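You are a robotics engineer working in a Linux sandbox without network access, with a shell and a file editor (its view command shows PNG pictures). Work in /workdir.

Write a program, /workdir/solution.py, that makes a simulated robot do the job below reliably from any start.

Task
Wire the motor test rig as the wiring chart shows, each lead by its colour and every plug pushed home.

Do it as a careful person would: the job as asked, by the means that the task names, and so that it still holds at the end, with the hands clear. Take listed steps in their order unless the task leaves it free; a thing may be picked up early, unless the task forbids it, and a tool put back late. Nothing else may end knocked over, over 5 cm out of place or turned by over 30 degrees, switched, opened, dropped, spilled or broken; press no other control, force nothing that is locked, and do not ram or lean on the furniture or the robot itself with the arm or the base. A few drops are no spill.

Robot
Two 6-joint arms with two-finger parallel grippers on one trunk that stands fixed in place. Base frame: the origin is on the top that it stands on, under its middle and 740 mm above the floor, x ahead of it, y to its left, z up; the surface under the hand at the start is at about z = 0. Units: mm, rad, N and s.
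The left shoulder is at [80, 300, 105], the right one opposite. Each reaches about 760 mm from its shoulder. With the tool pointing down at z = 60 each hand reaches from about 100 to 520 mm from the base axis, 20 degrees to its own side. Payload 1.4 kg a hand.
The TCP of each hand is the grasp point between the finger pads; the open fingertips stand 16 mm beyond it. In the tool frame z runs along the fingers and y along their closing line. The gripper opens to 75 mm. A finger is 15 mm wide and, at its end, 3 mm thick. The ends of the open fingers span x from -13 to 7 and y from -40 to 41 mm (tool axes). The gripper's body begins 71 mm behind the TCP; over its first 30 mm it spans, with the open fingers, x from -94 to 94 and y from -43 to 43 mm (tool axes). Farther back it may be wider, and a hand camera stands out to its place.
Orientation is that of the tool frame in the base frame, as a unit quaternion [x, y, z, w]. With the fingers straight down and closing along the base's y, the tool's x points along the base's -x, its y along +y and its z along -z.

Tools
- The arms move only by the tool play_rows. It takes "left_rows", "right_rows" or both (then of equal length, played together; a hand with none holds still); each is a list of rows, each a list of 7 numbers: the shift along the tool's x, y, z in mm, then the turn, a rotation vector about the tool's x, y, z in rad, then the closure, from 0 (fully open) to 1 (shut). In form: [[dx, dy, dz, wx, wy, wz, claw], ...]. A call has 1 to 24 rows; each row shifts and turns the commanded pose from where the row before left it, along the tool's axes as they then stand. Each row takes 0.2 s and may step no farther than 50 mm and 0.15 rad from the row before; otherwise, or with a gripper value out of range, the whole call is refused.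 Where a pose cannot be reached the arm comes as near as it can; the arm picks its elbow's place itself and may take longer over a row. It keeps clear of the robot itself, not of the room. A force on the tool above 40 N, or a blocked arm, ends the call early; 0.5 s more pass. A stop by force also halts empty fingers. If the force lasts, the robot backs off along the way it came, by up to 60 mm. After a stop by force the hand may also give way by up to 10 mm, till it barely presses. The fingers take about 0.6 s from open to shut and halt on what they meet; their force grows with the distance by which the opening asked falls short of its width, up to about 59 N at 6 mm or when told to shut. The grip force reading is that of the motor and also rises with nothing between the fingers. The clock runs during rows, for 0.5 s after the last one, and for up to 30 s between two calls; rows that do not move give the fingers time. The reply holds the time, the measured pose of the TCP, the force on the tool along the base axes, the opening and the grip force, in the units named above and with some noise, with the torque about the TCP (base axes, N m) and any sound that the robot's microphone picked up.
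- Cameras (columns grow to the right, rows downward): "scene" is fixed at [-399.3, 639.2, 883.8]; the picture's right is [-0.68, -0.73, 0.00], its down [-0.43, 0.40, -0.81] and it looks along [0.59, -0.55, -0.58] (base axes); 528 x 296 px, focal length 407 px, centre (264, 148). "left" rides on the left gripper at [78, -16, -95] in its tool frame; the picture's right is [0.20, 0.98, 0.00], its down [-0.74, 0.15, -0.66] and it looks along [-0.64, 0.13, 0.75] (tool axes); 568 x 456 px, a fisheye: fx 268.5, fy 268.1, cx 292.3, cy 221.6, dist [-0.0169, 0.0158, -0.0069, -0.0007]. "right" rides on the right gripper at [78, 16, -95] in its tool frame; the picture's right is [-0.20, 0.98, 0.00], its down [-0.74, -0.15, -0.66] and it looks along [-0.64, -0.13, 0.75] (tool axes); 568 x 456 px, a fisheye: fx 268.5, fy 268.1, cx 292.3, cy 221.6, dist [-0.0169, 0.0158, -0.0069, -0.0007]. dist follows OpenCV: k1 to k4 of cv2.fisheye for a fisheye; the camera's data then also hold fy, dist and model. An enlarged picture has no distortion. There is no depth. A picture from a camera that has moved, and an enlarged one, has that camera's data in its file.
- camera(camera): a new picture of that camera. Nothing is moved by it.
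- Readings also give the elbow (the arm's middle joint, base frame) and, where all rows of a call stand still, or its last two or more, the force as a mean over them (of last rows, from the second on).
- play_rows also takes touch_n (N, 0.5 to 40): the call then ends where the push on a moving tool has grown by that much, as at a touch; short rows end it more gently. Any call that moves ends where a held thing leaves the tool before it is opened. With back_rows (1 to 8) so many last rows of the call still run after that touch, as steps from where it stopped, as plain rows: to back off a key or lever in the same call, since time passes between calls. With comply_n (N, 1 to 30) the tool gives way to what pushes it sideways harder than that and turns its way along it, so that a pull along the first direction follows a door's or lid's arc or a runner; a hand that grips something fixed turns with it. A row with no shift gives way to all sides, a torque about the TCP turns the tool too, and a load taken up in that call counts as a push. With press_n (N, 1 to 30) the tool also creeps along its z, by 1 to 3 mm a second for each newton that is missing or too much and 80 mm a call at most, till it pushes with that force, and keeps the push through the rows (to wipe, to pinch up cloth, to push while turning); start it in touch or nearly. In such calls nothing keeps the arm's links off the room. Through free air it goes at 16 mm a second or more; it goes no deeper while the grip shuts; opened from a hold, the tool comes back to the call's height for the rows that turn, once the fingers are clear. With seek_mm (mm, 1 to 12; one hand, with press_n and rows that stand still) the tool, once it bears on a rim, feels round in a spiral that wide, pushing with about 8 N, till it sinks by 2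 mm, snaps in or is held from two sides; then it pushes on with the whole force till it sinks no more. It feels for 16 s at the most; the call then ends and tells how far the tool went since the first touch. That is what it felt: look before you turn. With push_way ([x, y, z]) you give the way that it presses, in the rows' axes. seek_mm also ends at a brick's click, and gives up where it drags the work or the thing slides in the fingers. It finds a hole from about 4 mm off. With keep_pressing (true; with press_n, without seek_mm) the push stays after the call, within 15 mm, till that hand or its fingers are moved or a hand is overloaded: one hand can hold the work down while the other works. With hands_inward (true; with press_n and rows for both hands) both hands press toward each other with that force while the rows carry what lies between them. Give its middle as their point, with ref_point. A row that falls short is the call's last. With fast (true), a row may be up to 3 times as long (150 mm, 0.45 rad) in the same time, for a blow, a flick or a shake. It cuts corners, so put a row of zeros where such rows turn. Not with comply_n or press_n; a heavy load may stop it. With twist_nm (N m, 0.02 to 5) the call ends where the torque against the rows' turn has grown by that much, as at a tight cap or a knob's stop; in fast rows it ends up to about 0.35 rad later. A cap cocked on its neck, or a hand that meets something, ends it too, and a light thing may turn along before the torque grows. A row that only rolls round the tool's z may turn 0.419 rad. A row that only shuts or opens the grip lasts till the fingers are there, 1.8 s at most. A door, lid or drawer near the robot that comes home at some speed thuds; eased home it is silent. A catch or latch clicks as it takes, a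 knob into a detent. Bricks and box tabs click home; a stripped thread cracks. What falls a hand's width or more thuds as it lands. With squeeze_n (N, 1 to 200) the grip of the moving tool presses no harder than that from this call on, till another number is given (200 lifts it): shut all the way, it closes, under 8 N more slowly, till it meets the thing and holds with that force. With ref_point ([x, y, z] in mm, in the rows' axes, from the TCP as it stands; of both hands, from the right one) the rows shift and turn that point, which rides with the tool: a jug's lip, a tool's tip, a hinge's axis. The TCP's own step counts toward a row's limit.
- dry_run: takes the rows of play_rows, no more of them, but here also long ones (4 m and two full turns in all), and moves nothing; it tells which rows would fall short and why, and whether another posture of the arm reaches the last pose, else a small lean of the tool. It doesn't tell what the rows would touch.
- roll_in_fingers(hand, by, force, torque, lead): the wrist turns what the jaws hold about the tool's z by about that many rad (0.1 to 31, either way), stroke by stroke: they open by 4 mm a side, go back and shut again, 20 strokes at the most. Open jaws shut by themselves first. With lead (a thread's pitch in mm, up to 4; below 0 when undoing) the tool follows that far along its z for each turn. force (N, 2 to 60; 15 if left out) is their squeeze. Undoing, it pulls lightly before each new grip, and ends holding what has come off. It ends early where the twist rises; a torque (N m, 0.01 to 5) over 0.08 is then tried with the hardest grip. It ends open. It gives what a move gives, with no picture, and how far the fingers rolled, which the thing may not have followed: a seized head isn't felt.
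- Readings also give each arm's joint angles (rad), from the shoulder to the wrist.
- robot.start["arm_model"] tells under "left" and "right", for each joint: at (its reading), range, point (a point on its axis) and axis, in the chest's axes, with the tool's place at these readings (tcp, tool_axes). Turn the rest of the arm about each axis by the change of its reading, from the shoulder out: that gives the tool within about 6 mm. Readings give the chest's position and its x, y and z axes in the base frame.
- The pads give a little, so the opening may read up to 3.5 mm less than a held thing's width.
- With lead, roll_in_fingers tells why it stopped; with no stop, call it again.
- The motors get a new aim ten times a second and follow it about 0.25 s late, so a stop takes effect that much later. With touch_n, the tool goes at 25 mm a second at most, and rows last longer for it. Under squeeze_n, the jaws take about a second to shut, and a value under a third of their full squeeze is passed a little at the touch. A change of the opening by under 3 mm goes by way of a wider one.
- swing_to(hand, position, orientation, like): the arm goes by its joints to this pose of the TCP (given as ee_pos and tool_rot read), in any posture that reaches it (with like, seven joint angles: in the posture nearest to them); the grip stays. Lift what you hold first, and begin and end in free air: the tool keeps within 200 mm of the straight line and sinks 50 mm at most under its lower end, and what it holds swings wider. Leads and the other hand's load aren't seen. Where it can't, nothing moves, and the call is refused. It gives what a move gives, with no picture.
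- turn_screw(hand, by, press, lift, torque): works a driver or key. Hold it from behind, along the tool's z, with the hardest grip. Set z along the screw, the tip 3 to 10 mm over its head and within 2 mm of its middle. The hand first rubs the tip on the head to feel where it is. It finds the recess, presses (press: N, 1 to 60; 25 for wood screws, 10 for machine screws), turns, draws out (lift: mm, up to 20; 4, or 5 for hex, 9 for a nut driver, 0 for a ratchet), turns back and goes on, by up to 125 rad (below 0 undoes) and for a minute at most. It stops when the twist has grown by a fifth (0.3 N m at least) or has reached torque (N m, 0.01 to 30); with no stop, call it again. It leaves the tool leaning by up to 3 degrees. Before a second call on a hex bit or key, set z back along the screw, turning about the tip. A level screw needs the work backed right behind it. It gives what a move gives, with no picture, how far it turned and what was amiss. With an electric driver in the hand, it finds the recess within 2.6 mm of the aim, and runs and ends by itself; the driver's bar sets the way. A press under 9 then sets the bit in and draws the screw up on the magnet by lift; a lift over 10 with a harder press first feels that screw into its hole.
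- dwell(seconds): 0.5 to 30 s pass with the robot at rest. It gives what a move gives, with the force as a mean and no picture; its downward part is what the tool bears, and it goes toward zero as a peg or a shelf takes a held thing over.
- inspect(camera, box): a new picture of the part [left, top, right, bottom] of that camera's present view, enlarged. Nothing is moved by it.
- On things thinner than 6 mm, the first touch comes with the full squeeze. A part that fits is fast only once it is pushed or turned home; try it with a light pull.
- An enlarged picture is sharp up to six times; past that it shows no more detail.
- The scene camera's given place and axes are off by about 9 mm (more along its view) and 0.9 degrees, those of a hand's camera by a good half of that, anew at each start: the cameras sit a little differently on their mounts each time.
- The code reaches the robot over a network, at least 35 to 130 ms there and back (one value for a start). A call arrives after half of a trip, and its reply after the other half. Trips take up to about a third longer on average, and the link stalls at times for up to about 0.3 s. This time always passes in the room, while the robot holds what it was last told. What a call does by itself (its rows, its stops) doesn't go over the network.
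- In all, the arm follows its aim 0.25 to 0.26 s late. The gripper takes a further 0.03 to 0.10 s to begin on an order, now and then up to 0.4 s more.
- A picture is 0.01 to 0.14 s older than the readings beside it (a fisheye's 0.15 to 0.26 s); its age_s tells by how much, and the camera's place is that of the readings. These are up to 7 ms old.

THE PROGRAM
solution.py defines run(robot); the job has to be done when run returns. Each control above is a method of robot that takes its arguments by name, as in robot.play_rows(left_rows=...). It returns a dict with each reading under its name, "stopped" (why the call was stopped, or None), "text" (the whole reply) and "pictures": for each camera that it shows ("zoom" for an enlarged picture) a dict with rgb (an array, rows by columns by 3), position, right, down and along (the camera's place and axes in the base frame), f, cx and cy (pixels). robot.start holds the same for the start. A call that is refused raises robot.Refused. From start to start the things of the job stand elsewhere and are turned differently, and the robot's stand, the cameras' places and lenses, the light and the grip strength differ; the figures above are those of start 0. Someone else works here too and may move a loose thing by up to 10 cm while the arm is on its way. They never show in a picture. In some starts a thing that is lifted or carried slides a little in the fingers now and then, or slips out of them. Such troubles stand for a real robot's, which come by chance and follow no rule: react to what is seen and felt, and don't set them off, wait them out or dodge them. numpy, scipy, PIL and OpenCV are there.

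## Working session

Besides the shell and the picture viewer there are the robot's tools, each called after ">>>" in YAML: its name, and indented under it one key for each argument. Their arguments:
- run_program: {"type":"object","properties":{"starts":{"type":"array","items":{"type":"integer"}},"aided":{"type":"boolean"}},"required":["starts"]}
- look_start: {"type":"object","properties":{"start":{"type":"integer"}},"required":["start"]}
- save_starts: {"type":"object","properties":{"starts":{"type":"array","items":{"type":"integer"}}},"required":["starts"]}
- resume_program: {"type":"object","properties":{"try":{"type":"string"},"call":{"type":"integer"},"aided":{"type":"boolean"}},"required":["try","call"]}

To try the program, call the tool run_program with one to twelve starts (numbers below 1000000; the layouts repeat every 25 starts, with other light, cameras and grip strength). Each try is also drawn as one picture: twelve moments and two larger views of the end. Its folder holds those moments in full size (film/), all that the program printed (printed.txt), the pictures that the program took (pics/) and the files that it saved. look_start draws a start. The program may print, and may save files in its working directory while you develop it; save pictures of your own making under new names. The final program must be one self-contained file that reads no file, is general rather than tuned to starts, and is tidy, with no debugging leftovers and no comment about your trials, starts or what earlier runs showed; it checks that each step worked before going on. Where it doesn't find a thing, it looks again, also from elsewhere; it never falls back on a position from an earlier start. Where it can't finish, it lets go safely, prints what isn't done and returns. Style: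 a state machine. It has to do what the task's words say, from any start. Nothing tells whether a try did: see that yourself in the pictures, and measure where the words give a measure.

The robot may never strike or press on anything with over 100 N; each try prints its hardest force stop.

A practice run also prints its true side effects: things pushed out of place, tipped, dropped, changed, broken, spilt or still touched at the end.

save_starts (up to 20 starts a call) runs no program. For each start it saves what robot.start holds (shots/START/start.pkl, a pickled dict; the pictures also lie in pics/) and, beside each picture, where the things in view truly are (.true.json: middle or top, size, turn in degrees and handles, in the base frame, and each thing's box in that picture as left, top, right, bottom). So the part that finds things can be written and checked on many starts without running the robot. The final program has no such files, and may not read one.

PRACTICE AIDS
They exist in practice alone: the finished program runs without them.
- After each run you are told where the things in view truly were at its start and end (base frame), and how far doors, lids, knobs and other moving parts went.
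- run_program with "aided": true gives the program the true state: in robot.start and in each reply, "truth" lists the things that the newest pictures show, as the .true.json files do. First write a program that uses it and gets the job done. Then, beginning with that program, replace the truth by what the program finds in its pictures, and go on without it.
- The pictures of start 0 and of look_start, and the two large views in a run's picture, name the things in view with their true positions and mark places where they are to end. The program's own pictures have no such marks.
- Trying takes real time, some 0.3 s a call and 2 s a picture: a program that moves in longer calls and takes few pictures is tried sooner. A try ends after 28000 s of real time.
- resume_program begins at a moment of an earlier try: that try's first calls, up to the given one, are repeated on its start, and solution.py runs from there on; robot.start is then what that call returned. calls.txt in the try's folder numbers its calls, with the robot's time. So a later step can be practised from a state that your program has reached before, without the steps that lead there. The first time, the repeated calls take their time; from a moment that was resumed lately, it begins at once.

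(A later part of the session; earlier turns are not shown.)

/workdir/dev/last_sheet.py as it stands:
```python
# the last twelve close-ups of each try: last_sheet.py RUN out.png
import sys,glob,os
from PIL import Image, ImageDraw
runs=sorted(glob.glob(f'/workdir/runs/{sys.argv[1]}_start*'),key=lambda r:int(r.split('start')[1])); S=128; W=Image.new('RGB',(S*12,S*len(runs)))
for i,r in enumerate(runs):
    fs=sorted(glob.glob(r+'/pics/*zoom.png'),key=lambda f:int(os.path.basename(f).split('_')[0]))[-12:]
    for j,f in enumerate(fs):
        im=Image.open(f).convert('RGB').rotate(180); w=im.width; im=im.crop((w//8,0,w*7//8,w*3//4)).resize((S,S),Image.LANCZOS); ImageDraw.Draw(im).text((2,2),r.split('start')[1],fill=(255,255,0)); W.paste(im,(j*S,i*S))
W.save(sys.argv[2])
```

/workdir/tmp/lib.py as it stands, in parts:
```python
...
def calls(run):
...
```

>>> run_program:
  starts: [208,226,228,229,230,231,232,233,234,235,236,237]

```text
start 208: the program ran to its end; ended at 922 s after 716 calls; force stops 0; side effects: none; picture: runs/031_start208/film.png
truly, at the start (base frame, mm): red lead middle [224.0, 123.0, 3.0]; red plug middle [347.0, 102.0, 6.0], turned -115.0 degrees; red plug middle [321.0, 47.0, 6.0], turned -115.0 degrees; black lead middle [253.0, 200.0, 3.0]; black plug middle [377.0, 203.0, 6.0], turned -101.0 degrees; black plug middle [365.0, 144.0, 6.0], turned -101.0 degrees; orange lead middle [294.0, -60.0, 3.0]; orange plug middle [381.0, -30.0, 6.0], turned -90.0 degrees; orange plug middle [380.0, -90.0, 6.0], turned -90.0 degrees; yellow lead middle [289.0, -435.0, 3.0]; yellow plug middle [382.0, -368.0, 6.0], turned -70.0 degrees; yellow plug middle [403.0, -425.0, 6.0], turned -70.0 degrees; blue lead middle [292.0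, -186.0, 3.0]; blue plug middle [400.0, -133.0, 6.0], turned -79.0 degrees; blue plug middle [409.0, -193.0, 6.0], turned -78.0 degrees; green lead middle [205.0, -235.0, 4.0]
truly, at the end (base frame, mm): red lead middle [343.0, 48.0, 25.0]; red plug middle [434.0, 195.0, 46.0], turned -89.0 degrees; red plug middle [434.0, -71.0, 46.0], turned -90.0 degrees; black lead middle [338.0, 21.0, 22.0]; black plug middle [434.0, 155.0, 46.0], turned -90.0 degrees; black plug middle [434.0, -111.0, 46.0], turned -90.0 degrees; orange lead middle [352.0, 34.0, 25.0]; orange plug middle [430.0, 68.0, 46.0], turned -90.0 degrees; orange plug middle [430.0, -23.0, 46.0], turned -90.0 degrees; yellow lead middle [344.0, -291.0, 24.0]; yellow plug middle [434.0, -177.0, 46.0], turned -89.0 degrees; yellow plug middle [434.0, -375.0, 46.0], turned -90.0 degrees; blue lead middle [339.0, -336.0, 23.0]; blue plug middle [434.0, -217.0, 46.0], turned -90.0 degrees; blue plug middle [434.0, -455.0, 46.0], turned -90.0 degrees; green lead middle [339.0, -325.0, 26.0]

start 226: the program ran to its end; ended at 962 s after 732 calls; force stops 0; side effects: none; picture: runs/031_start226/film.png
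truly, at the start (base frame, mm): red lead middle [262.0, 30.0, 4.0]; red plug middle [377.0, 59.0, 6.0], turned 108.0 degrees; red plug middle [375.0, 3.0, 6.0], turned 72.0 degrees; black lead middle [225.0, 147.0, 3.0]; black plug middle [348.0, 162.0, 6.0], turned -97.0 degrees; black plug middle [341.0, 102.0, 6.0], turned -97.0 degrees; orange lead middle [331.0, -61.0, 3.0]; orange plug middle [415.0, -90.0, 6.0], turned -131.0 degrees; orange plug middle [382.0, -141.0, 6.0], turned -128.0 degrees; yellow lead middle [310.0, -431.0, 4.0]; yellow plug middle [421.0, -405.0, 6.0], turned -92.0 degrees; yellow plug middle [421.0, -465.0, 6.0], turned -91.0 degrees; blue lead middle [242.0, -289.0, 3.0]; blue plug middle [339.0, -217.0, 6.0], turned -66.0 degrees; blue plug middle [358.0, -273.0, 6.0], turned -69.0 degrees; green lead middle [245.0, -373.0, 3.0]
truly, at the end (base frame, mm): red lead middle [361.0, 10.0, 31.0]; red plug middle [434.0, 145.0, 46.0], turned 90.0 degrees; red plug middle [434.0, -121.0, 46.0], turned 90.0 degrees; black lead middle [338.0, -21.0, 22.0]; black plug middle [434.0, 105.0, 46.0], turned -90.0 degrees; black plug middle [434.0, -161.0, 46.0], turned -91.0 degrees; orange lead middle [350.0, -37.0, 25.0]; orange plug middle [430.0, 18.0, 46.0], turned -90.0 degrees; orange plug middle [430.0, -73.0, 46.0], turned -90.0 degrees; yellow lead middle [353.0, -337.0, 23.0]; yellow plug middle [434.0, -227.0, 46.0], turned -90.0 degrees; yellow plug middle [434.0, -425.0, 46.0], turned -90.0 degrees; blue lead middle [351.0, -385.0, 23.0]; blue plug middle [434.0, -267.0, 46.0], turned -90.0 degrees; blue plug middle [434.0, -505.0, 46.0], turned -90.0 degrees; green lead middle [353.0, -383.0, 31.0]

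start 228: the program ran to its end; ended at 1049 s after 798 calls; force stops 0; side effects: none; picture: runs/031_start228/film.png
truly, at the start (base frame, mm): red lead middle [230.0, 101.0, 3.0]; red plug middle [348.0, 137.0, 6.0], turned -87.0 degrees; red plug middle [352.0, 77.0, 6.0], turned -87.0 degrees; black lead middle [299.0, 179.0, 3.0]; black plug middle [416.0, 197.0, 6.0], turned -86.0 degrees; black plug middle [420.0, 137.0, 6.0], turned -86.0 degrees; orange lead middle [249.0, -8.0, 3.0]; orange plug middle [340.0, 6.0, 6.0], turned -100.0 degrees; orange plug middle [329.0, -53.0, 6.0], turned -100.0 degrees; yellow lead middle [197.0, -332.0, 3.0]; yellow plug middle [311.0, -321.0, 6.0], turned -100.0 degrees; yellow plug middle [301.0, -380.0, 6.0], turned -100.0 degrees; blue lead middle [331.0, -77.0, 6.0]; blue plug middle [416.0, 7.0, 6.0], turned -95.0 degrees; blue plug middle [411.0, -53.0, 6.0], turned -95.0 degrees; green lead middle [272.0, -162.0, 3.0]
truly, at the end (base frame, mm): red lead middle [337.0, 110.0, 23.0]; red plug middle [434.0, 245.0, 46.0], turned -89.0 degrees; red plug middle [434.0, -21.0, 46.0], turned -90.0 degrees; black lead middle [344.0, 82.0, 26.0]; black plug middle [434.0, 205.0, 46.0], turned -90.0 degrees; black plug middle [434.0, -61.0, 46.0], turned -90.0 degrees; orange lead middle [346.0, 73.0, 33.0]; orange plug middle [430.0, 117.0, 46.0], turned -90.0 degrees; orange plug middle [430.0, 27.0, 46.0], turned -90.0 degrees; yellow lead middle [339.0, -235.0, 22.0]; yellow plug middle [434.0, -127.0, 46.0], turned -90.0 degrees; yellow plug middle [434.0, -325.0, 46.0], turned -90.0 degrees; blue lead middle [347.0, -299.0, 27.0]; blue plug middle [434.0, -167.0, 46.0], turned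 -90.0 degrees; blue plug middle [434.0, -405.0, 46.0], turned -90.0 degrees; green lead middle [341.0, -271.0, 25.0]

start 229: the program ran to its end; ended at 1091 s after 793 calls; force stops 0; side effects: none; picture: runs/031_start229/film.png
truly, at the start (base frame, mm): red lead middle [195.0, 58.0, 3.0]; red plug middle [318.0, 80.0, 6.0], turned -94.0 degrees; red plug middle [314.0, 20.0, 6.0], turned -94.0 degrees; black lead middle [288.0, 238.0, 3.0]; black plug middle [413.0, 223.0, 6.0], turned -114.0 degrees; black plug middle [389.0, 168.0, 6.0], turned -114.0 degrees; orange lead middle [298.0, -56.0, 3.0]; orange plug middle [386.0, -33.0, 6.0], turned -95.0 degrees; orange plug middle [381.0, -93.0, 6.0], turned -95.0 degrees; yellow lead middle [248.0, -407.0, 3.0]; yellow plug middle [360.0, -384.0, 6.0], turned -94.0 degrees; yellow plug middle [357.0, -444.0, 6.0], turned -94.0 degrees; blue lead middle [288.0, -132.0, 3.0]; blue plug middle [408.0, -141.0, 6.0], turned -109.0 degrees; blue plug middle [388.0, -198.0, 6.0], turned -109.0 degrees; green lead middle [231.0, -221.0, 3.0]
truly, at the end (base frame, mm): red lead middle [342.0, 54.0, 21.0]; red plug middle [434.0, 195.0, 46.0], turned -90.0 degrees; red plug middle [434.0, -71.0, 46.0], turned -90.0 degrees; black lead middle [338.0, 20.0, 23.0]; black plug middle [434.0, 155.0, 46.0], turned -90.0 degrees; black plug middle [434.0, -111.0, 46.0], turned -90.0 degrees; orange lead middle [347.0, 23.0, 29.0]; orange plug middle [430.0, 67.0, 46.0], turned -90.0 degrees; orange plug middle [430.0, -23.0, 46.0], turned -90.0 degrees; yellow lead middle [340.0, -283.0, 28.0]; yellow plug middle [434.0, -177.0, 46.0], turned -90.0 degrees; yellow plug middle [434.0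, -375.0, 46.0], turned -91.0 degrees; blue lead middle [338.0, -324.0, 25.0]; blue plug middle [434.0, -217.0, 46.0], turned -90.0 degrees; blue plug middle [434.0, -455.0, 46.0], turned -90.0 degrees; green lead middle [338.0, -334.0, 24.0]

start 230: the program ran to its end; ended at 984 s after 746 calls; force stops 0; side effects: none; picture: runs/031_start230/film.png
truly, at the start (base frame, mm): red lead middle [221.0, 125.0, 3.0]; red plug middle [345.0, 111.0, 6.0], turned -110.0 degrees; red plug middle [324.0, 55.0, 6.0], turned -110.0 degrees; black lead middle [208.0, 270.0, 3.0]; black plug middle [323.0, 224.0, 6.0], turned -126.0 degrees; black plug middle [288.0, 175.0, 6.0], turned -126.0 degrees; orange lead middle [288.0, 19.0, 3.0]; orange plug middle [378.0, 3.0, 6.0], turned -119.0 degrees; orange plug middle [349.0, -49.0, 6.0], turned -119.0 degrees; yellow lead middle [243.0, -387.0, 3.0]; yellow plug middle [351.0, -350.0, 6.0], turned -86.0 degrees; yellow plug middle [355.0, -410.0, 6.0], turned -86.0 degrees; blue lead middle [270.0, -135.0, 3.0]; blue plug middle [381.0, -91.0, 6.0], turned -83.0 degrees; blue plug middle [388.0, -151.0, 6.0], turned -83.0 degrees; green lead middle [271.0, -293.0, 3.0]
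truly, at the end (base frame, mm): red lead middle [345.0, 96.0, 24.0]; red plug middle [434.0, 245.0, 46.0], turned -89.0 degrees; red plug middle [434.0, -21.0, 46.0], turned -89.0 degrees; black lead middle [338.0, 73.0, 20.0]; black plug middle [434.0, 205.0, 46.0], turned -90.0 degrees; black plug middle [434.0, -61.0, 46.0], turned -91.0 degrees; orange lead middle [347.0, 71.0, 29.0]; orange plug middle [430.0, 117.0, 46.0], turned -90.0 degrees; orange plug middle [430.0, 27.0, 46.0], turned -90.0 degrees; yellow lead middle [336.0, -229.0, 24.0]; yellow plug middle [434.0, -128.0, 46.0], turned -87.0 degrees; yellow plug middle [434.0, -325.0, 46.0], turned -90.0 degrees; blue lead middle [376.0, -247.0, 39.0]; blue plug middle [434.0, -167.0, 46.0], turned -90.0 degrees; blue plug middle [434.0, -404.0, 46.0], turned -91.0 degrees; green lead middle [401.0, -225.0, 45.0]

start 231: the program ran to its end; ended at 814 s after 629 calls; force stops 0; side effects: none; picture: runs/031_start231/film.png
truly, at the start (base frame, mm): red lead middle [280.0, 114.0, 3.0]; red plug middle [404.0, 116.0, 6.0], turned -103.0 degrees; red plug middle [391.0, 58.0, 6.0], turned -103.0 degrees; black lead middle [230.0, 235.0, 3.0]; black plug middle [355.0, 240.0, 6.0], turned -102.0 degrees; black plug middle [342.0, 181.0, 6.0], turned -102.0 degrees; orange lead middle [300.0, -71.0, 3.0]; orange plug middle [357.0, 1.0, 6.0], turned -58.0 degrees; orange plug middle [389.0, -50.0, 6.0], turned -58.0 degrees; yellow lead middle [297.0, -315.0, 3.0]; yellow plug middle [411.0, -306.0, 6.0], turned -101.0 degrees; yellow plug middle [400.0, -365.0, 6.0], turned -101.0 degrees; blue lead middle [301.0, -156.0, 3.0]; blue plug middle [404.0, -96.0, 6.0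], turned -74.0 degrees; blue plug middle [420.0, -153.0, 6.0], turned -74.0 degrees; green lead middle [286.0, -239.0, 3.0]
truly, at the end (base frame, mm): red lead middle [338.0, 106.0, 22.0]; red plug middle [434.0, 245.0, 46.0], turned -90.0 degrees; red plug middle [434.0, -21.0, 46.0], turned -91.0 degrees; black lead middle [339.0, 79.0, 24.0]; black plug middle [434.0, 205.0, 46.0], turned -90.0 degrees; black plug middle [434.0, -61.0, 46.0], turned -90.0 degrees; orange lead middle [349.0, 72.0, 25.0]; orange plug middle [430.0, 117.0, 46.0], turned -90.0 degrees; orange plug middle [430.0, 27.0, 46.0], turned -90.0 degrees; yellow lead middle [342.0, -241.0, 24.0]; yellow plug middle [434.0, -127.0, 46.0], turned -90.0 degrees; yellow plug middle [434.0, -325.0, 46.0], turned -90.0 degrees; blue lead middle [338.0, -280.0, 26.0]; blue plug middle [434.0, -167.0, 46.0], turned -90.0 degrees; blue plug middle [434.0, -405.0, 46.0], turned -91.0 degrees; green lead middle [344.0, -272.0, 20.0]

start 232: the program ran to its end; ended at 849 s after 686 calls; force stops 0; side effects: none; picture: runs/031_start232/film.png
truly, at the start (base frame, mm): red lead middle [241.0, -57.0, 3.0]; red plug middle [326.0, 34.0, 6.0], turned -57.0 degrees; red plug middle [358.0, -17.0, 6.0], turned -57.0 degrees; black lead middle [279.0, 71.0, 3.0]; black plug middle [383.0, 139.0, 6.0], turned -71.0 degrees; black plug middle [403.0, 82.0, 6.0], turned -71.0 degrees; orange lead middle [253.0, -128.0, 6.0]; orange plug middle [335.0, -96.0, 6.0], turned -90.0 degrees; orange plug middle [343.0, -155.0, 6.0], turned -89.0 degrees; yellow lead middle [248.0, -395.0, 5.0]; yellow plug middle [355.0, -423.0, 6.0], turned -122.0 degrees; yellow plug middle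 [331.0, -477.0, 6.0], turned -119.0 degrees; blue lead middle [297.0, -153.0, 3.0]; blue plug middle [417.0, -167.0, 6.0], turned -111.0 degrees; blue plug middle [392.0, -222.0, 6.0], turned -105.0 degrees; green lead middle [309.0, -335.0, 4.0]
truly, at the end (base frame, mm): red lead middle [339.0, 6.0, 24.0]; red plug middle [434.0, 145.0, 46.0], turned -89.0 degrees; red plug middle [434.0, -121.0, 46.0], turned -90.0 degrees; black lead middle [364.0, 4.0, 52.0]; black plug middle [434.0, -161.0, 46.0], turned -91.0 degrees; black plug middle [434.0, 105.0, 46.0], turned -90.0 degrees; orange lead middle [347.0, -27.0, 31.0]; orange plug middle [430.0, 18.0, 46.0], turned -90.0 degrees; orange plug middle [430.0, -73.0, 46.0], turned -90.0 degrees; yellow lead middle [341.0, -334.0, 25.0]; yellow plug middle [434.0, -227.0, 46.0], turned -90.0 degrees; yellow plug middle [434.0, -425.0, 46.0], turned -90.0 degrees; blue lead middle [339.0, -377.0, 25.0]; blue plug middle [434.0, -267.0, 46.0], turned -90.0 degrees; blue plug middle [434.0, -505.0, 46.0], turned -90.0 degrees; green lead middle [338.0, -386.0, 23.0]

start 233: the program ran to its end; ended at 1153 s after 898 calls; force stops 1, the hardest at 45 N; side effects: none; picture: runs/031_start233/film.png
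truly, at the start (base frame, mm): red lead middle [224.0, 123.0, 3.0]; red plug middle [347.0, 102.0, 6.0], turned -115.0 degrees; red plug middle [321.0, 47.0, 6.0], turned -115.0 degrees; black lead middle [253.0, 200.0, 3.0]; black plug middle [377.0, 203.0, 6.0], turned -101.0 degrees; black plug middle [365.0, 144.0, 6.0], turned -101.0 degrees; orange lead middle [294.0, -60.0, 3.0]; orange plug middle [381.0, -30.0, 6.0], turned -90.0 degrees; orange plug middle [380.0, -90.0, 6.0], turned -90.0 degrees; yellow lead middle [289.0, -435.0, 3.0]; yellow plug middle [382.0, -368.0, 6.0], turned -70.0 degrees; yellow plug middle [403.0, -425.0, 6.0], turned -70.0 degrees; blue lead middle [292.0, -186.0, 3.0]; blue plug middle [400.0, -133.0, 6.0], turned -79.0 degrees; blue plug middle [409.0, -193.0, 6.0], turned -78.0 degrees; green lead middle [205.0, -235.0, 4.0]
truly, at the end (base frame, mm): red lead middle [340.0, 57.0, 24.0]; red plug middle [434.0, 195.0, 46.0], turned -89.0 degrees; red plug middle [434.0, -71.0, 46.0], turned -90.0 degrees; black lead middle [339.0, 29.0, 24.0]; black plug middle [434.0, 155.0, 46.0], turned -90.0 degrees; black plug middle [434.0, -111.0, 46.0], turned -90.0 degrees; orange lead middle [350.0, 20.0, 25.0]; orange plug middle [430.0, 68.0, 46.0], turned -90.0 degrees; orange plug middle [430.0, -23.0, 46.0], turned -90.0 degrees; yellow lead middle [357.0, -316.0, 38.0]; yellow plug middle [434.0, -177.0, 46.0], turned -91.0 degrees; yellow plug middle [433.0, -375.0, 46.0], turned -90.0 degrees; blue lead middle [341.0, -340.0, 20.0]; blue plug middle [434.0, -217.0, 46.0], turned -90.0 degrees; blue plug middle [434.0, -455.0, 46.0], turned -90.0 degrees; green lead middle [364.0, -317.0, 32.0]

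start 234: the program ran to its end; ended at 947 s after 726 calls; force stops 0; side effects: none; picture: runs/031_start234/film.png
truly, at the start (base frame, mm): red lead middle [263.0, 195.0, 3.0]; red plug middle [373.0, 253.0, 6.0], turned -76.0 degrees; red plug middle [388.0, 194.0, 6.0], turned -76.0 degrees; black lead middle [255.0, 329.0, 3.0]; black plug middle [376.0, 359.0, 6.0], turned -90.0 degrees; black plug middle [376.0, 299.0, 6.0], turned -90.0 degrees; orange lead middle [282.0, 63.0, 3.0]; orange plug middle [364.0, 104.0, 6.0], turned -83.0 degrees; orange plug middle [371.0, 44.0, 6.0], turned -83.0 degrees; yellow lead middle [269.0, -232.0, 3.0]; yellow plug middle [380.0, -203.0, 6.0], turned -90.0 degrees; yellow plug middle [380.0, -263.0, 6.0], turned -90.0 degrees; blue lead middle [280.0, -41.0, 3.0]; blue plug middle [395.0, -9.0, 6.0], turned -89.0 degrees; blue plug middle [396.0, -69.0, 6.0], turned -89.0 degrees; green lead middle [241.0, -152.0, 3.0]
truly, at the end (base frame, mm): red lead middle [340.0, 201.0, 26.0]; red plug middle [434.0, 345.0, 46.0], turned -90.0 degrees; red plug middle [434.0, 79.0, 46.0], turned -90.0 degrees; black lead middle [340.0, 171.0, 24.0]; black plug middle [434.0, 305.0, 46.0], turned -90.0 degrees; black plug middle [434.0, 39.0, 46.0], turned -91.0 degrees; orange lead middle [348.0, 182.0, 30.0]; orange plug middle [430.0, 217.0, 46.0], turned -90.0 degrees; orange plug middle [430.0, 127.0, 46.0], turned -90.0 degrees; yellow lead middle [345.0, -139.0, 26.0]; yellow plug middle [434.0, -27.0, 46.0], turned -90.0 degrees; yellow plug middle [434.0, -225.0, 46.0], turned -90.0 degrees; blue lead middle [337.0, -183.0, 26.0]; blue plug middle [434.0, -67.0, 46.0], turned -90.0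 degrees; blue plug middle [434.0, -305.0, 46.0], turned -91.0 degrees; green lead middle [339.0, -189.0, 22.0]

start 235: the program ran to its end; ended at 1059 s after 773 calls; force stops 0; side effects: none; picture: runs/031_start235/film.png
truly, at the start (base frame, mm): red lead middle [283.0, 3.0, 3.0]; red plug middle [399.0, 49.0, 6.0], turned -82.0 degrees; red plug middle [407.0, -10.0, 6.0], turned -82.0 degrees; black lead middle [200.0, 124.0, 3.0]; black plug middle [325.0, 125.0, 6.0], turned -104.0 degrees; black plug middle [310.0, 66.0, 6.0], turned -104.0 degrees; orange lead middle [284.0, -101.0, 3.0]; orange plug middle [373.0, -79.0, 6.0], turned -95.0 degrees; orange plug middle [368.0, -138.0, 6.0], turned -95.0 degrees; yellow lead middle [300.0, -507.0, 3.0]; yellow plug middle [407.0, -468.0, 6.0], turned -85.0 degrees; yellow plug middle [412.0, -528.0, 6.0], turned -85.0 degrees; blue lead middle [225.0, -214.0, 3.0]; blue plug middle [341.0, -186.0, 6.0], turned -91.0 degrees; blue plug middle [340.0, -246.0, 6.0], turned -91.0 degrees; green lead middle [268.0, -293.0, 3.0]
truly, at the end (base frame, mm): red lead middle [340.0, 14.0, 21.0]; red plug middle [434.0, 145.0, 46.0], turned -90.0 degrees; red plug middle [434.0, -121.0, 46.0], turned -90.0 degrees; black lead middle [337.0, -27.0, 25.0]; black plug middle [434.0, 105.0, 46.0], turned -89.0 degrees; black plug middle [434.0, -161.0, 46.0], turned -90.0 degrees; orange lead middle [350.0, -24.0, 23.0]; orange plug middle [430.0, 18.0, 46.0], turned -90.0 degrees; orange plug middle [430.0, -73.0, 46.0], turned -90.0 degrees; yellow lead middle [338.0, -334.0, 24.0]; yellow plug middle [434.0, -227.0, 46.0], turned -90.0 degrees; yellow plug middle [434.0, -425.0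, 46.0], turned -90.0 degrees; blue lead middle [337.0, -385.0, 27.0]; blue plug middle [434.0, -267.0, 46.0], turned -90.0 degrees; blue plug middle [434.0, -505.0, 46.0], turned -90.0 degrees; green lead middle [343.0, -375.0, 25.0]

start 236: the program ran to its end; ended at 981 s after 737 calls; force stops 0; side effects: none; picture: runs/031_start236/film.png
truly, at the start (base frame, mm): red lead middle [202.0, 82.0, 3.0]; red plug middle [288.0, 172.0, 6.0], turned -57.0 degrees; red plug middle [320.0, 122.0, 6.0], turned -57.0 degrees; black lead middle [297.0, 216.0, 3.0]; black plug middle [412.0, 259.0, 6.0], turned -80.0 degrees; black plug middle [422.0, 200.0, 6.0], turned -80.0 degrees; orange lead middle [315.0, 45.0, 3.0]; orange plug middle [405.0, 59.0, 6.0], turned -100.0 degrees; orange plug middle [394.0, 0.0, 6.0], turned -100.0 degrees; yellow lead middle [237.0, -344.0, 3.0]; yellow plug middle [327.0, -273.0, 6.0], turned -67.0 degrees; yellow plug middle [350.0, -328.0, 6.0], turned -67.0 degrees; blue lead middle [233.0, -63.0, 3.0]; blue plug middle [353.0, -54.0, 6.0], turned -101.0 degrees; blue plug middle [341.0, -113.0, 6.0], turned -101.0 degrees; green lead middle [290.0, -177.0, 3.0]
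truly, at the end (base frame, mm): red lead middle [338.0, 161.0, 24.0]; red plug middle [434.0, 295.0, 46.0], turned -89.0 degrees; red plug middle [434.0, 29.0, 46.0], turned -90.0 degrees; black lead middle [351.0, 125.0, 27.0]; black plug middle [433.0, 255.0, 46.0], turned -89.0 degrees; black plug middle [434.0, -11.0, 46.0], turned -90.0 degrees; orange lead middle [349.0, 128.0, 26.0]; orange plug middle [430.0, 167.0, 46.0], turned -90.0 degrees; orange plug middle [430.0, 77.0, 46.0], turned -90.0 degrees; yellow lead middle [337.0, -176.0, 23.0]; yellow plug middle [434.0, -77.0, 46.0], turned -90.0 degrees; yellow plug middle [434.0, -275.0, 46.0], turned -90.0 degrees; blue lead middle [347.0, -210.0, 26.0]; blue plug middle [434.0, -117.0, 46.0], turned -91.0 degrees; blue plug middle [433.0, -355.0, 46.0], turned -91.0 degrees; green lead middle [384.0, -183.0, 27.0]

start 237: the program ran to its end; ended at 957 s after 741 calls; force stops 0; side effects: none; picture: runs/031_start237/film.png
truly, at the start (base frame, mm): red lead middle [291.0, -46.0, 3.0]; red plug middle [393.0, 10.0, 6.0], turned -64.0 degrees; red plug middle [419.0, -44.0, 6.0], turned -64.0 degrees; black lead middle [186.0, 183.0, 3.0]; black plug middle [302.0, 139.0, 6.0], turned -125.0 degrees; black plug middle [267.0, 89.0, 6.0], turned -125.0 degrees; orange lead middle [300.0, -142.0, 3.0]; orange plug middle [357.0, -71.0, 6.0], turned -58.0 degrees; orange plug middle [389.0, -122.0, 6.0], turned -58.0 degrees; yellow lead middle [294.0, -504.0, 3.0]; yellow plug middle [406.0, -478.0, 6.0], turned -92.0 degrees; yellow plug middle [403.0, -538.0, 6.0], turned -92.0 degrees; blue lead middle [292.0, -218.0, 3.0]; blue plug middle [407.0, -175.0, 6.0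], turned -91.0 degrees; blue plug middle [406.0, -235.0, 6.0], turned -90.0 degrees; green lead middle [264.0, -311.0, 3.0]
truly, at the end (base frame, mm): red lead middle [339.0, 19.0, 23.0]; red plug middle [434.0, 145.0, 46.0], turned -90.0 degrees; red plug middle [434.0, -121.0, 46.0], turned -91.0 degrees; black lead middle [337.0, -29.0, 24.0]; black plug middle [434.0, 105.0, 46.0], turned -90.0 degrees; black plug middle [434.0, -161.0, 46.0], turned -91.0 degrees; orange lead middle [349.0, -26.0, 26.0]; orange plug middle [430.0, 18.0, 46.0], turned -90.0 degrees; orange plug middle [430.0, -73.0, 46.0], turned -90.0 degrees; yellow lead middle [344.0, -345.0, 23.0]; yellow plug middle [434.0, -227.0, 46.0], turned -90.0 degrees; yellow plug middle [434.0, -425.0, 46.0], turned -90.0 degrees; blue lead middle [348.0, -381.0, 31.0]; blue plug middle [434.0, -267.0, 46.0], turned 91.0 degrees; blue plug middle [434.0, -505.0, 46.0], turned 90.0 degrees; green lead middle [351.0, -377.0, 19.0]
```

```bash
cd /workdir; python3 dev/last_sheet.py 031 tmp/b.png; cat runs/031_start*/printed.txt | head; cmp solution.py runs/031_start237/solution.py && echo same; grep -n -i "start [0-9]\|trial\|debug\|note(\|open(\|truth\|pickle" solution.py; head -30 solution.py
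python3 - <<'E'
for s in (208,226,233):
    L=[l.split() for l in open(f'/workdir/runs/031_start{s}/calls.txt')]
    print(s,''.join({'camera':'c','inspect':'i','play_rows':'.','swing_to':'S','dry_run':'d','dwell':'w'}.get(l[-1],'?') for l in L[-300:]))
E
```

```text
same
"""Wires the motor test rig: every lead by its colour, every plug pushed home.

All work is done in the rig's own frame (origin on the table under the supply's + jack, x into the
front faces, y to the left, z up).  Each hand camera finds that frame from the jacks, and a Kalman
filter learns from those pictures how the arm's readings differ from where the hand truly is.
"""
import collections
import copy
import functools
import itertools

import cv2
import numpy as np
from scipy.spatial import cKDTree
from scipy.spatial.transform import Rotation

HANDS = ("left", "right")
X, Y, Z = np.eye(3)


# ---------------------------------------------------------------- geometry

def turn(v):
    """Rotation matrix of a rotation vector."""
    return cv2.Rodrigues(np.asarray(v, float).reshape(3, 1))[0]


def turn_vector(R):
    return Rotation.from_matrix(R).as_rotvec()

208 .....ci.c.c.c.c.ci...ci....ci.ci.ci...........ci.c.c.c.c.ci...ci....ci.ci.............ci....c.c.c.c.ci...ci....ci.ci.............ci.c.c.c.c.ci...ci....ci.ci...........ci.c.c.c.c.c.ci...ci....ci.ci...........ci.ci.ci.ci.ci.ci.ci.ci.ci.ci....ci.ci.ci............ci.ci.ci.ci....ci.ci.ci.ci.ci.ci.ci.ci..
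226 .c.c.c.c.ci.ci........c....c.c.c.c.ci...ci....ci.ci.ci..........ci.c.c.c.c.ci...ci....ci.ci............ci.ci.............ci.c.c.c.c.ci...ci....c....c.c.c.c.ci...ci....ci.ci..........ci.c.c.c.c.ci...ci....ci.ci..........ci.c.c.c.c.ci...ci....ci.ci...........ci.ci.ci.ci.ci.ci.ci.ci.ci.ci.ci....ci.ci..
233 ...ci.....ci.ci..........ci.c.c.c.c.ci...ci....ci.ci.ci...........ci.c.c.c.c.ci...ci....ci.ci............ci.c.c.c.c.ci...ci....ci.ci.ci...........ci....c.c.c.c.ci...ci....ci.ci............ci.c.c.c.c.ci...ci....ci.ci..........ci.ci.ci.ci.ci.ci.ci.ci............ci.ci.ci.ci.ci.ci.ci.ci.ci....ci.ci.ci..
```

View /workdir/tmp/b.png

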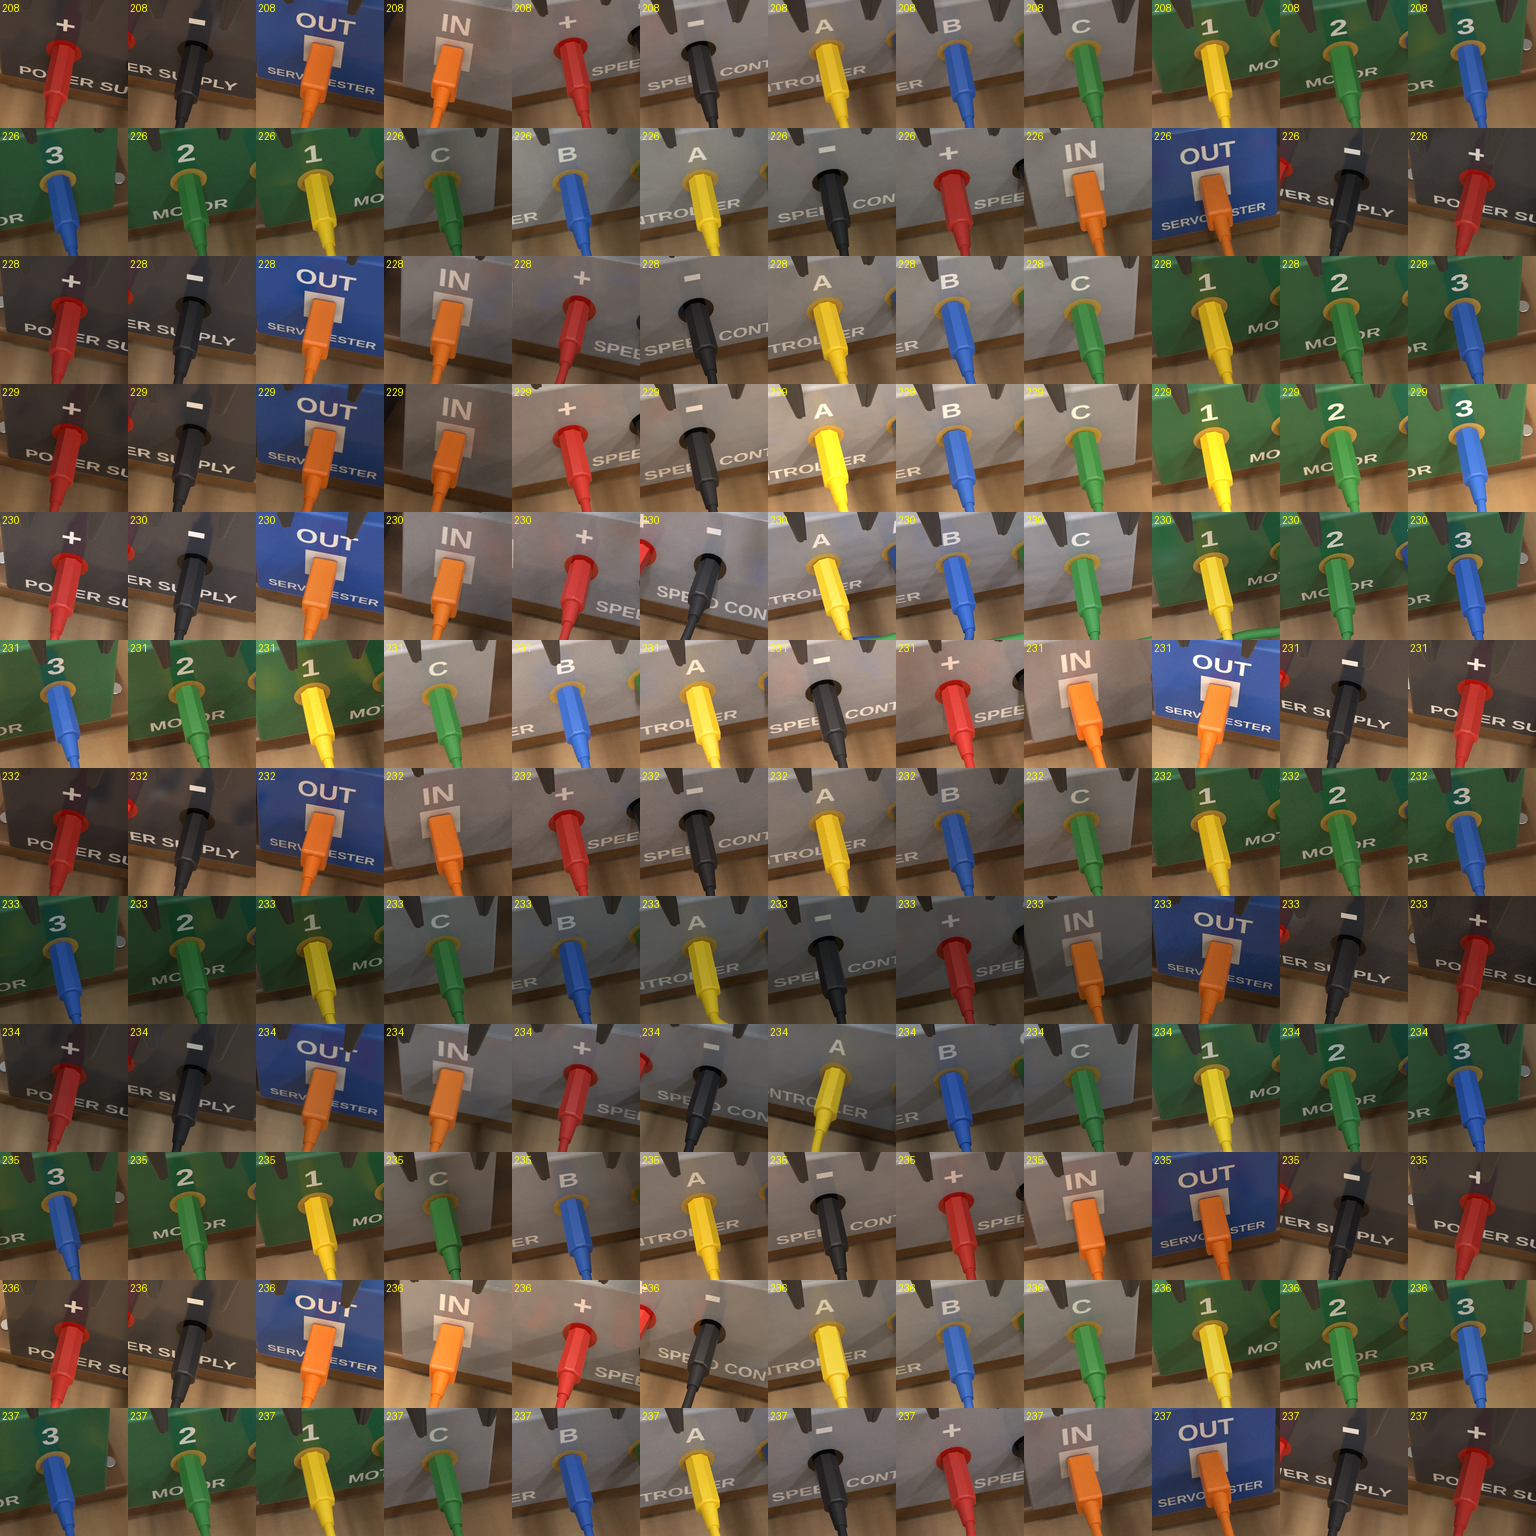

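View /workdir/runs/031_start230/film.png

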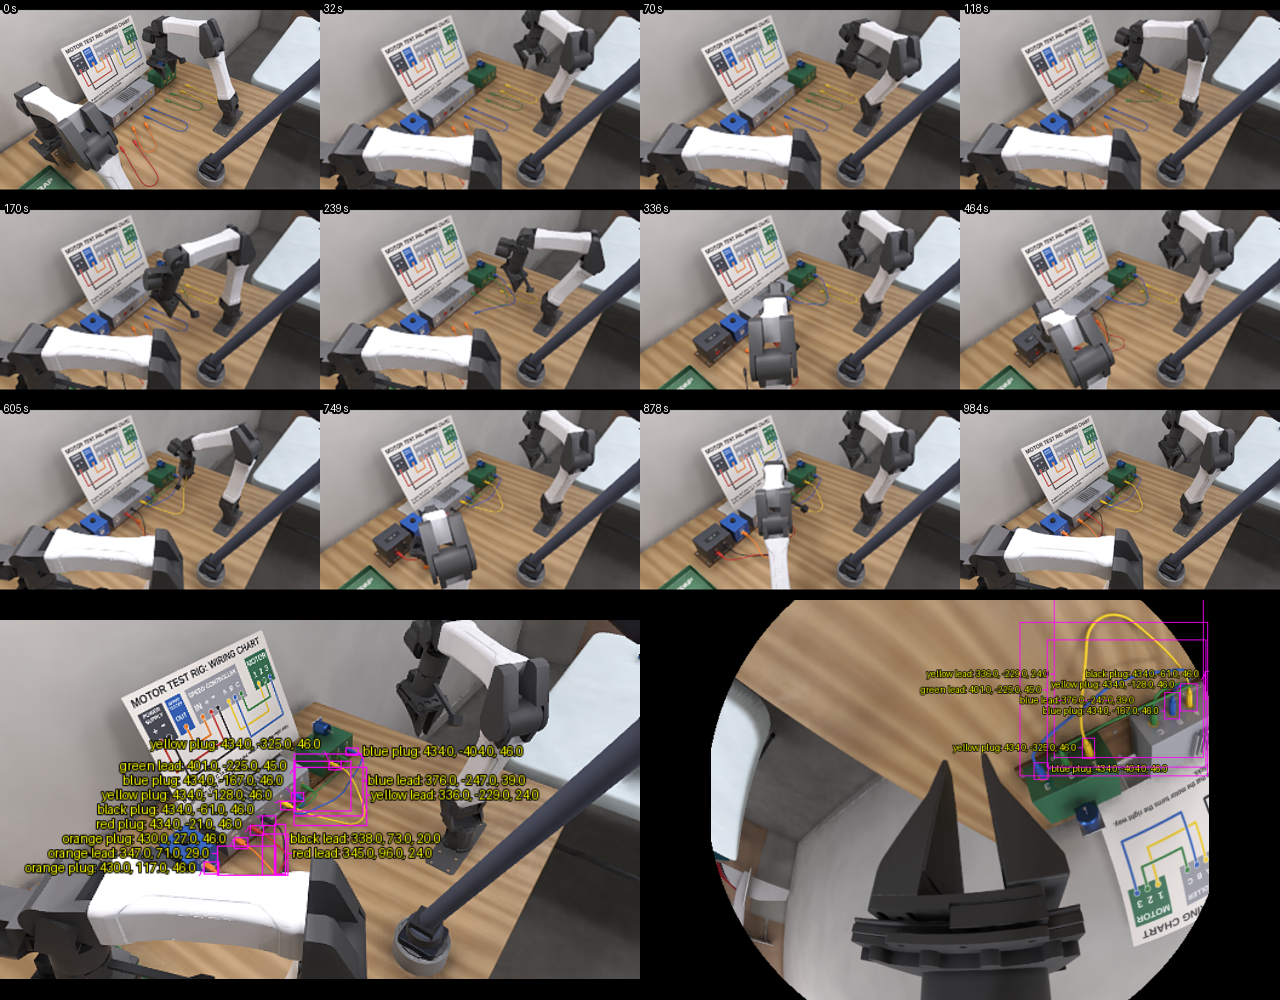

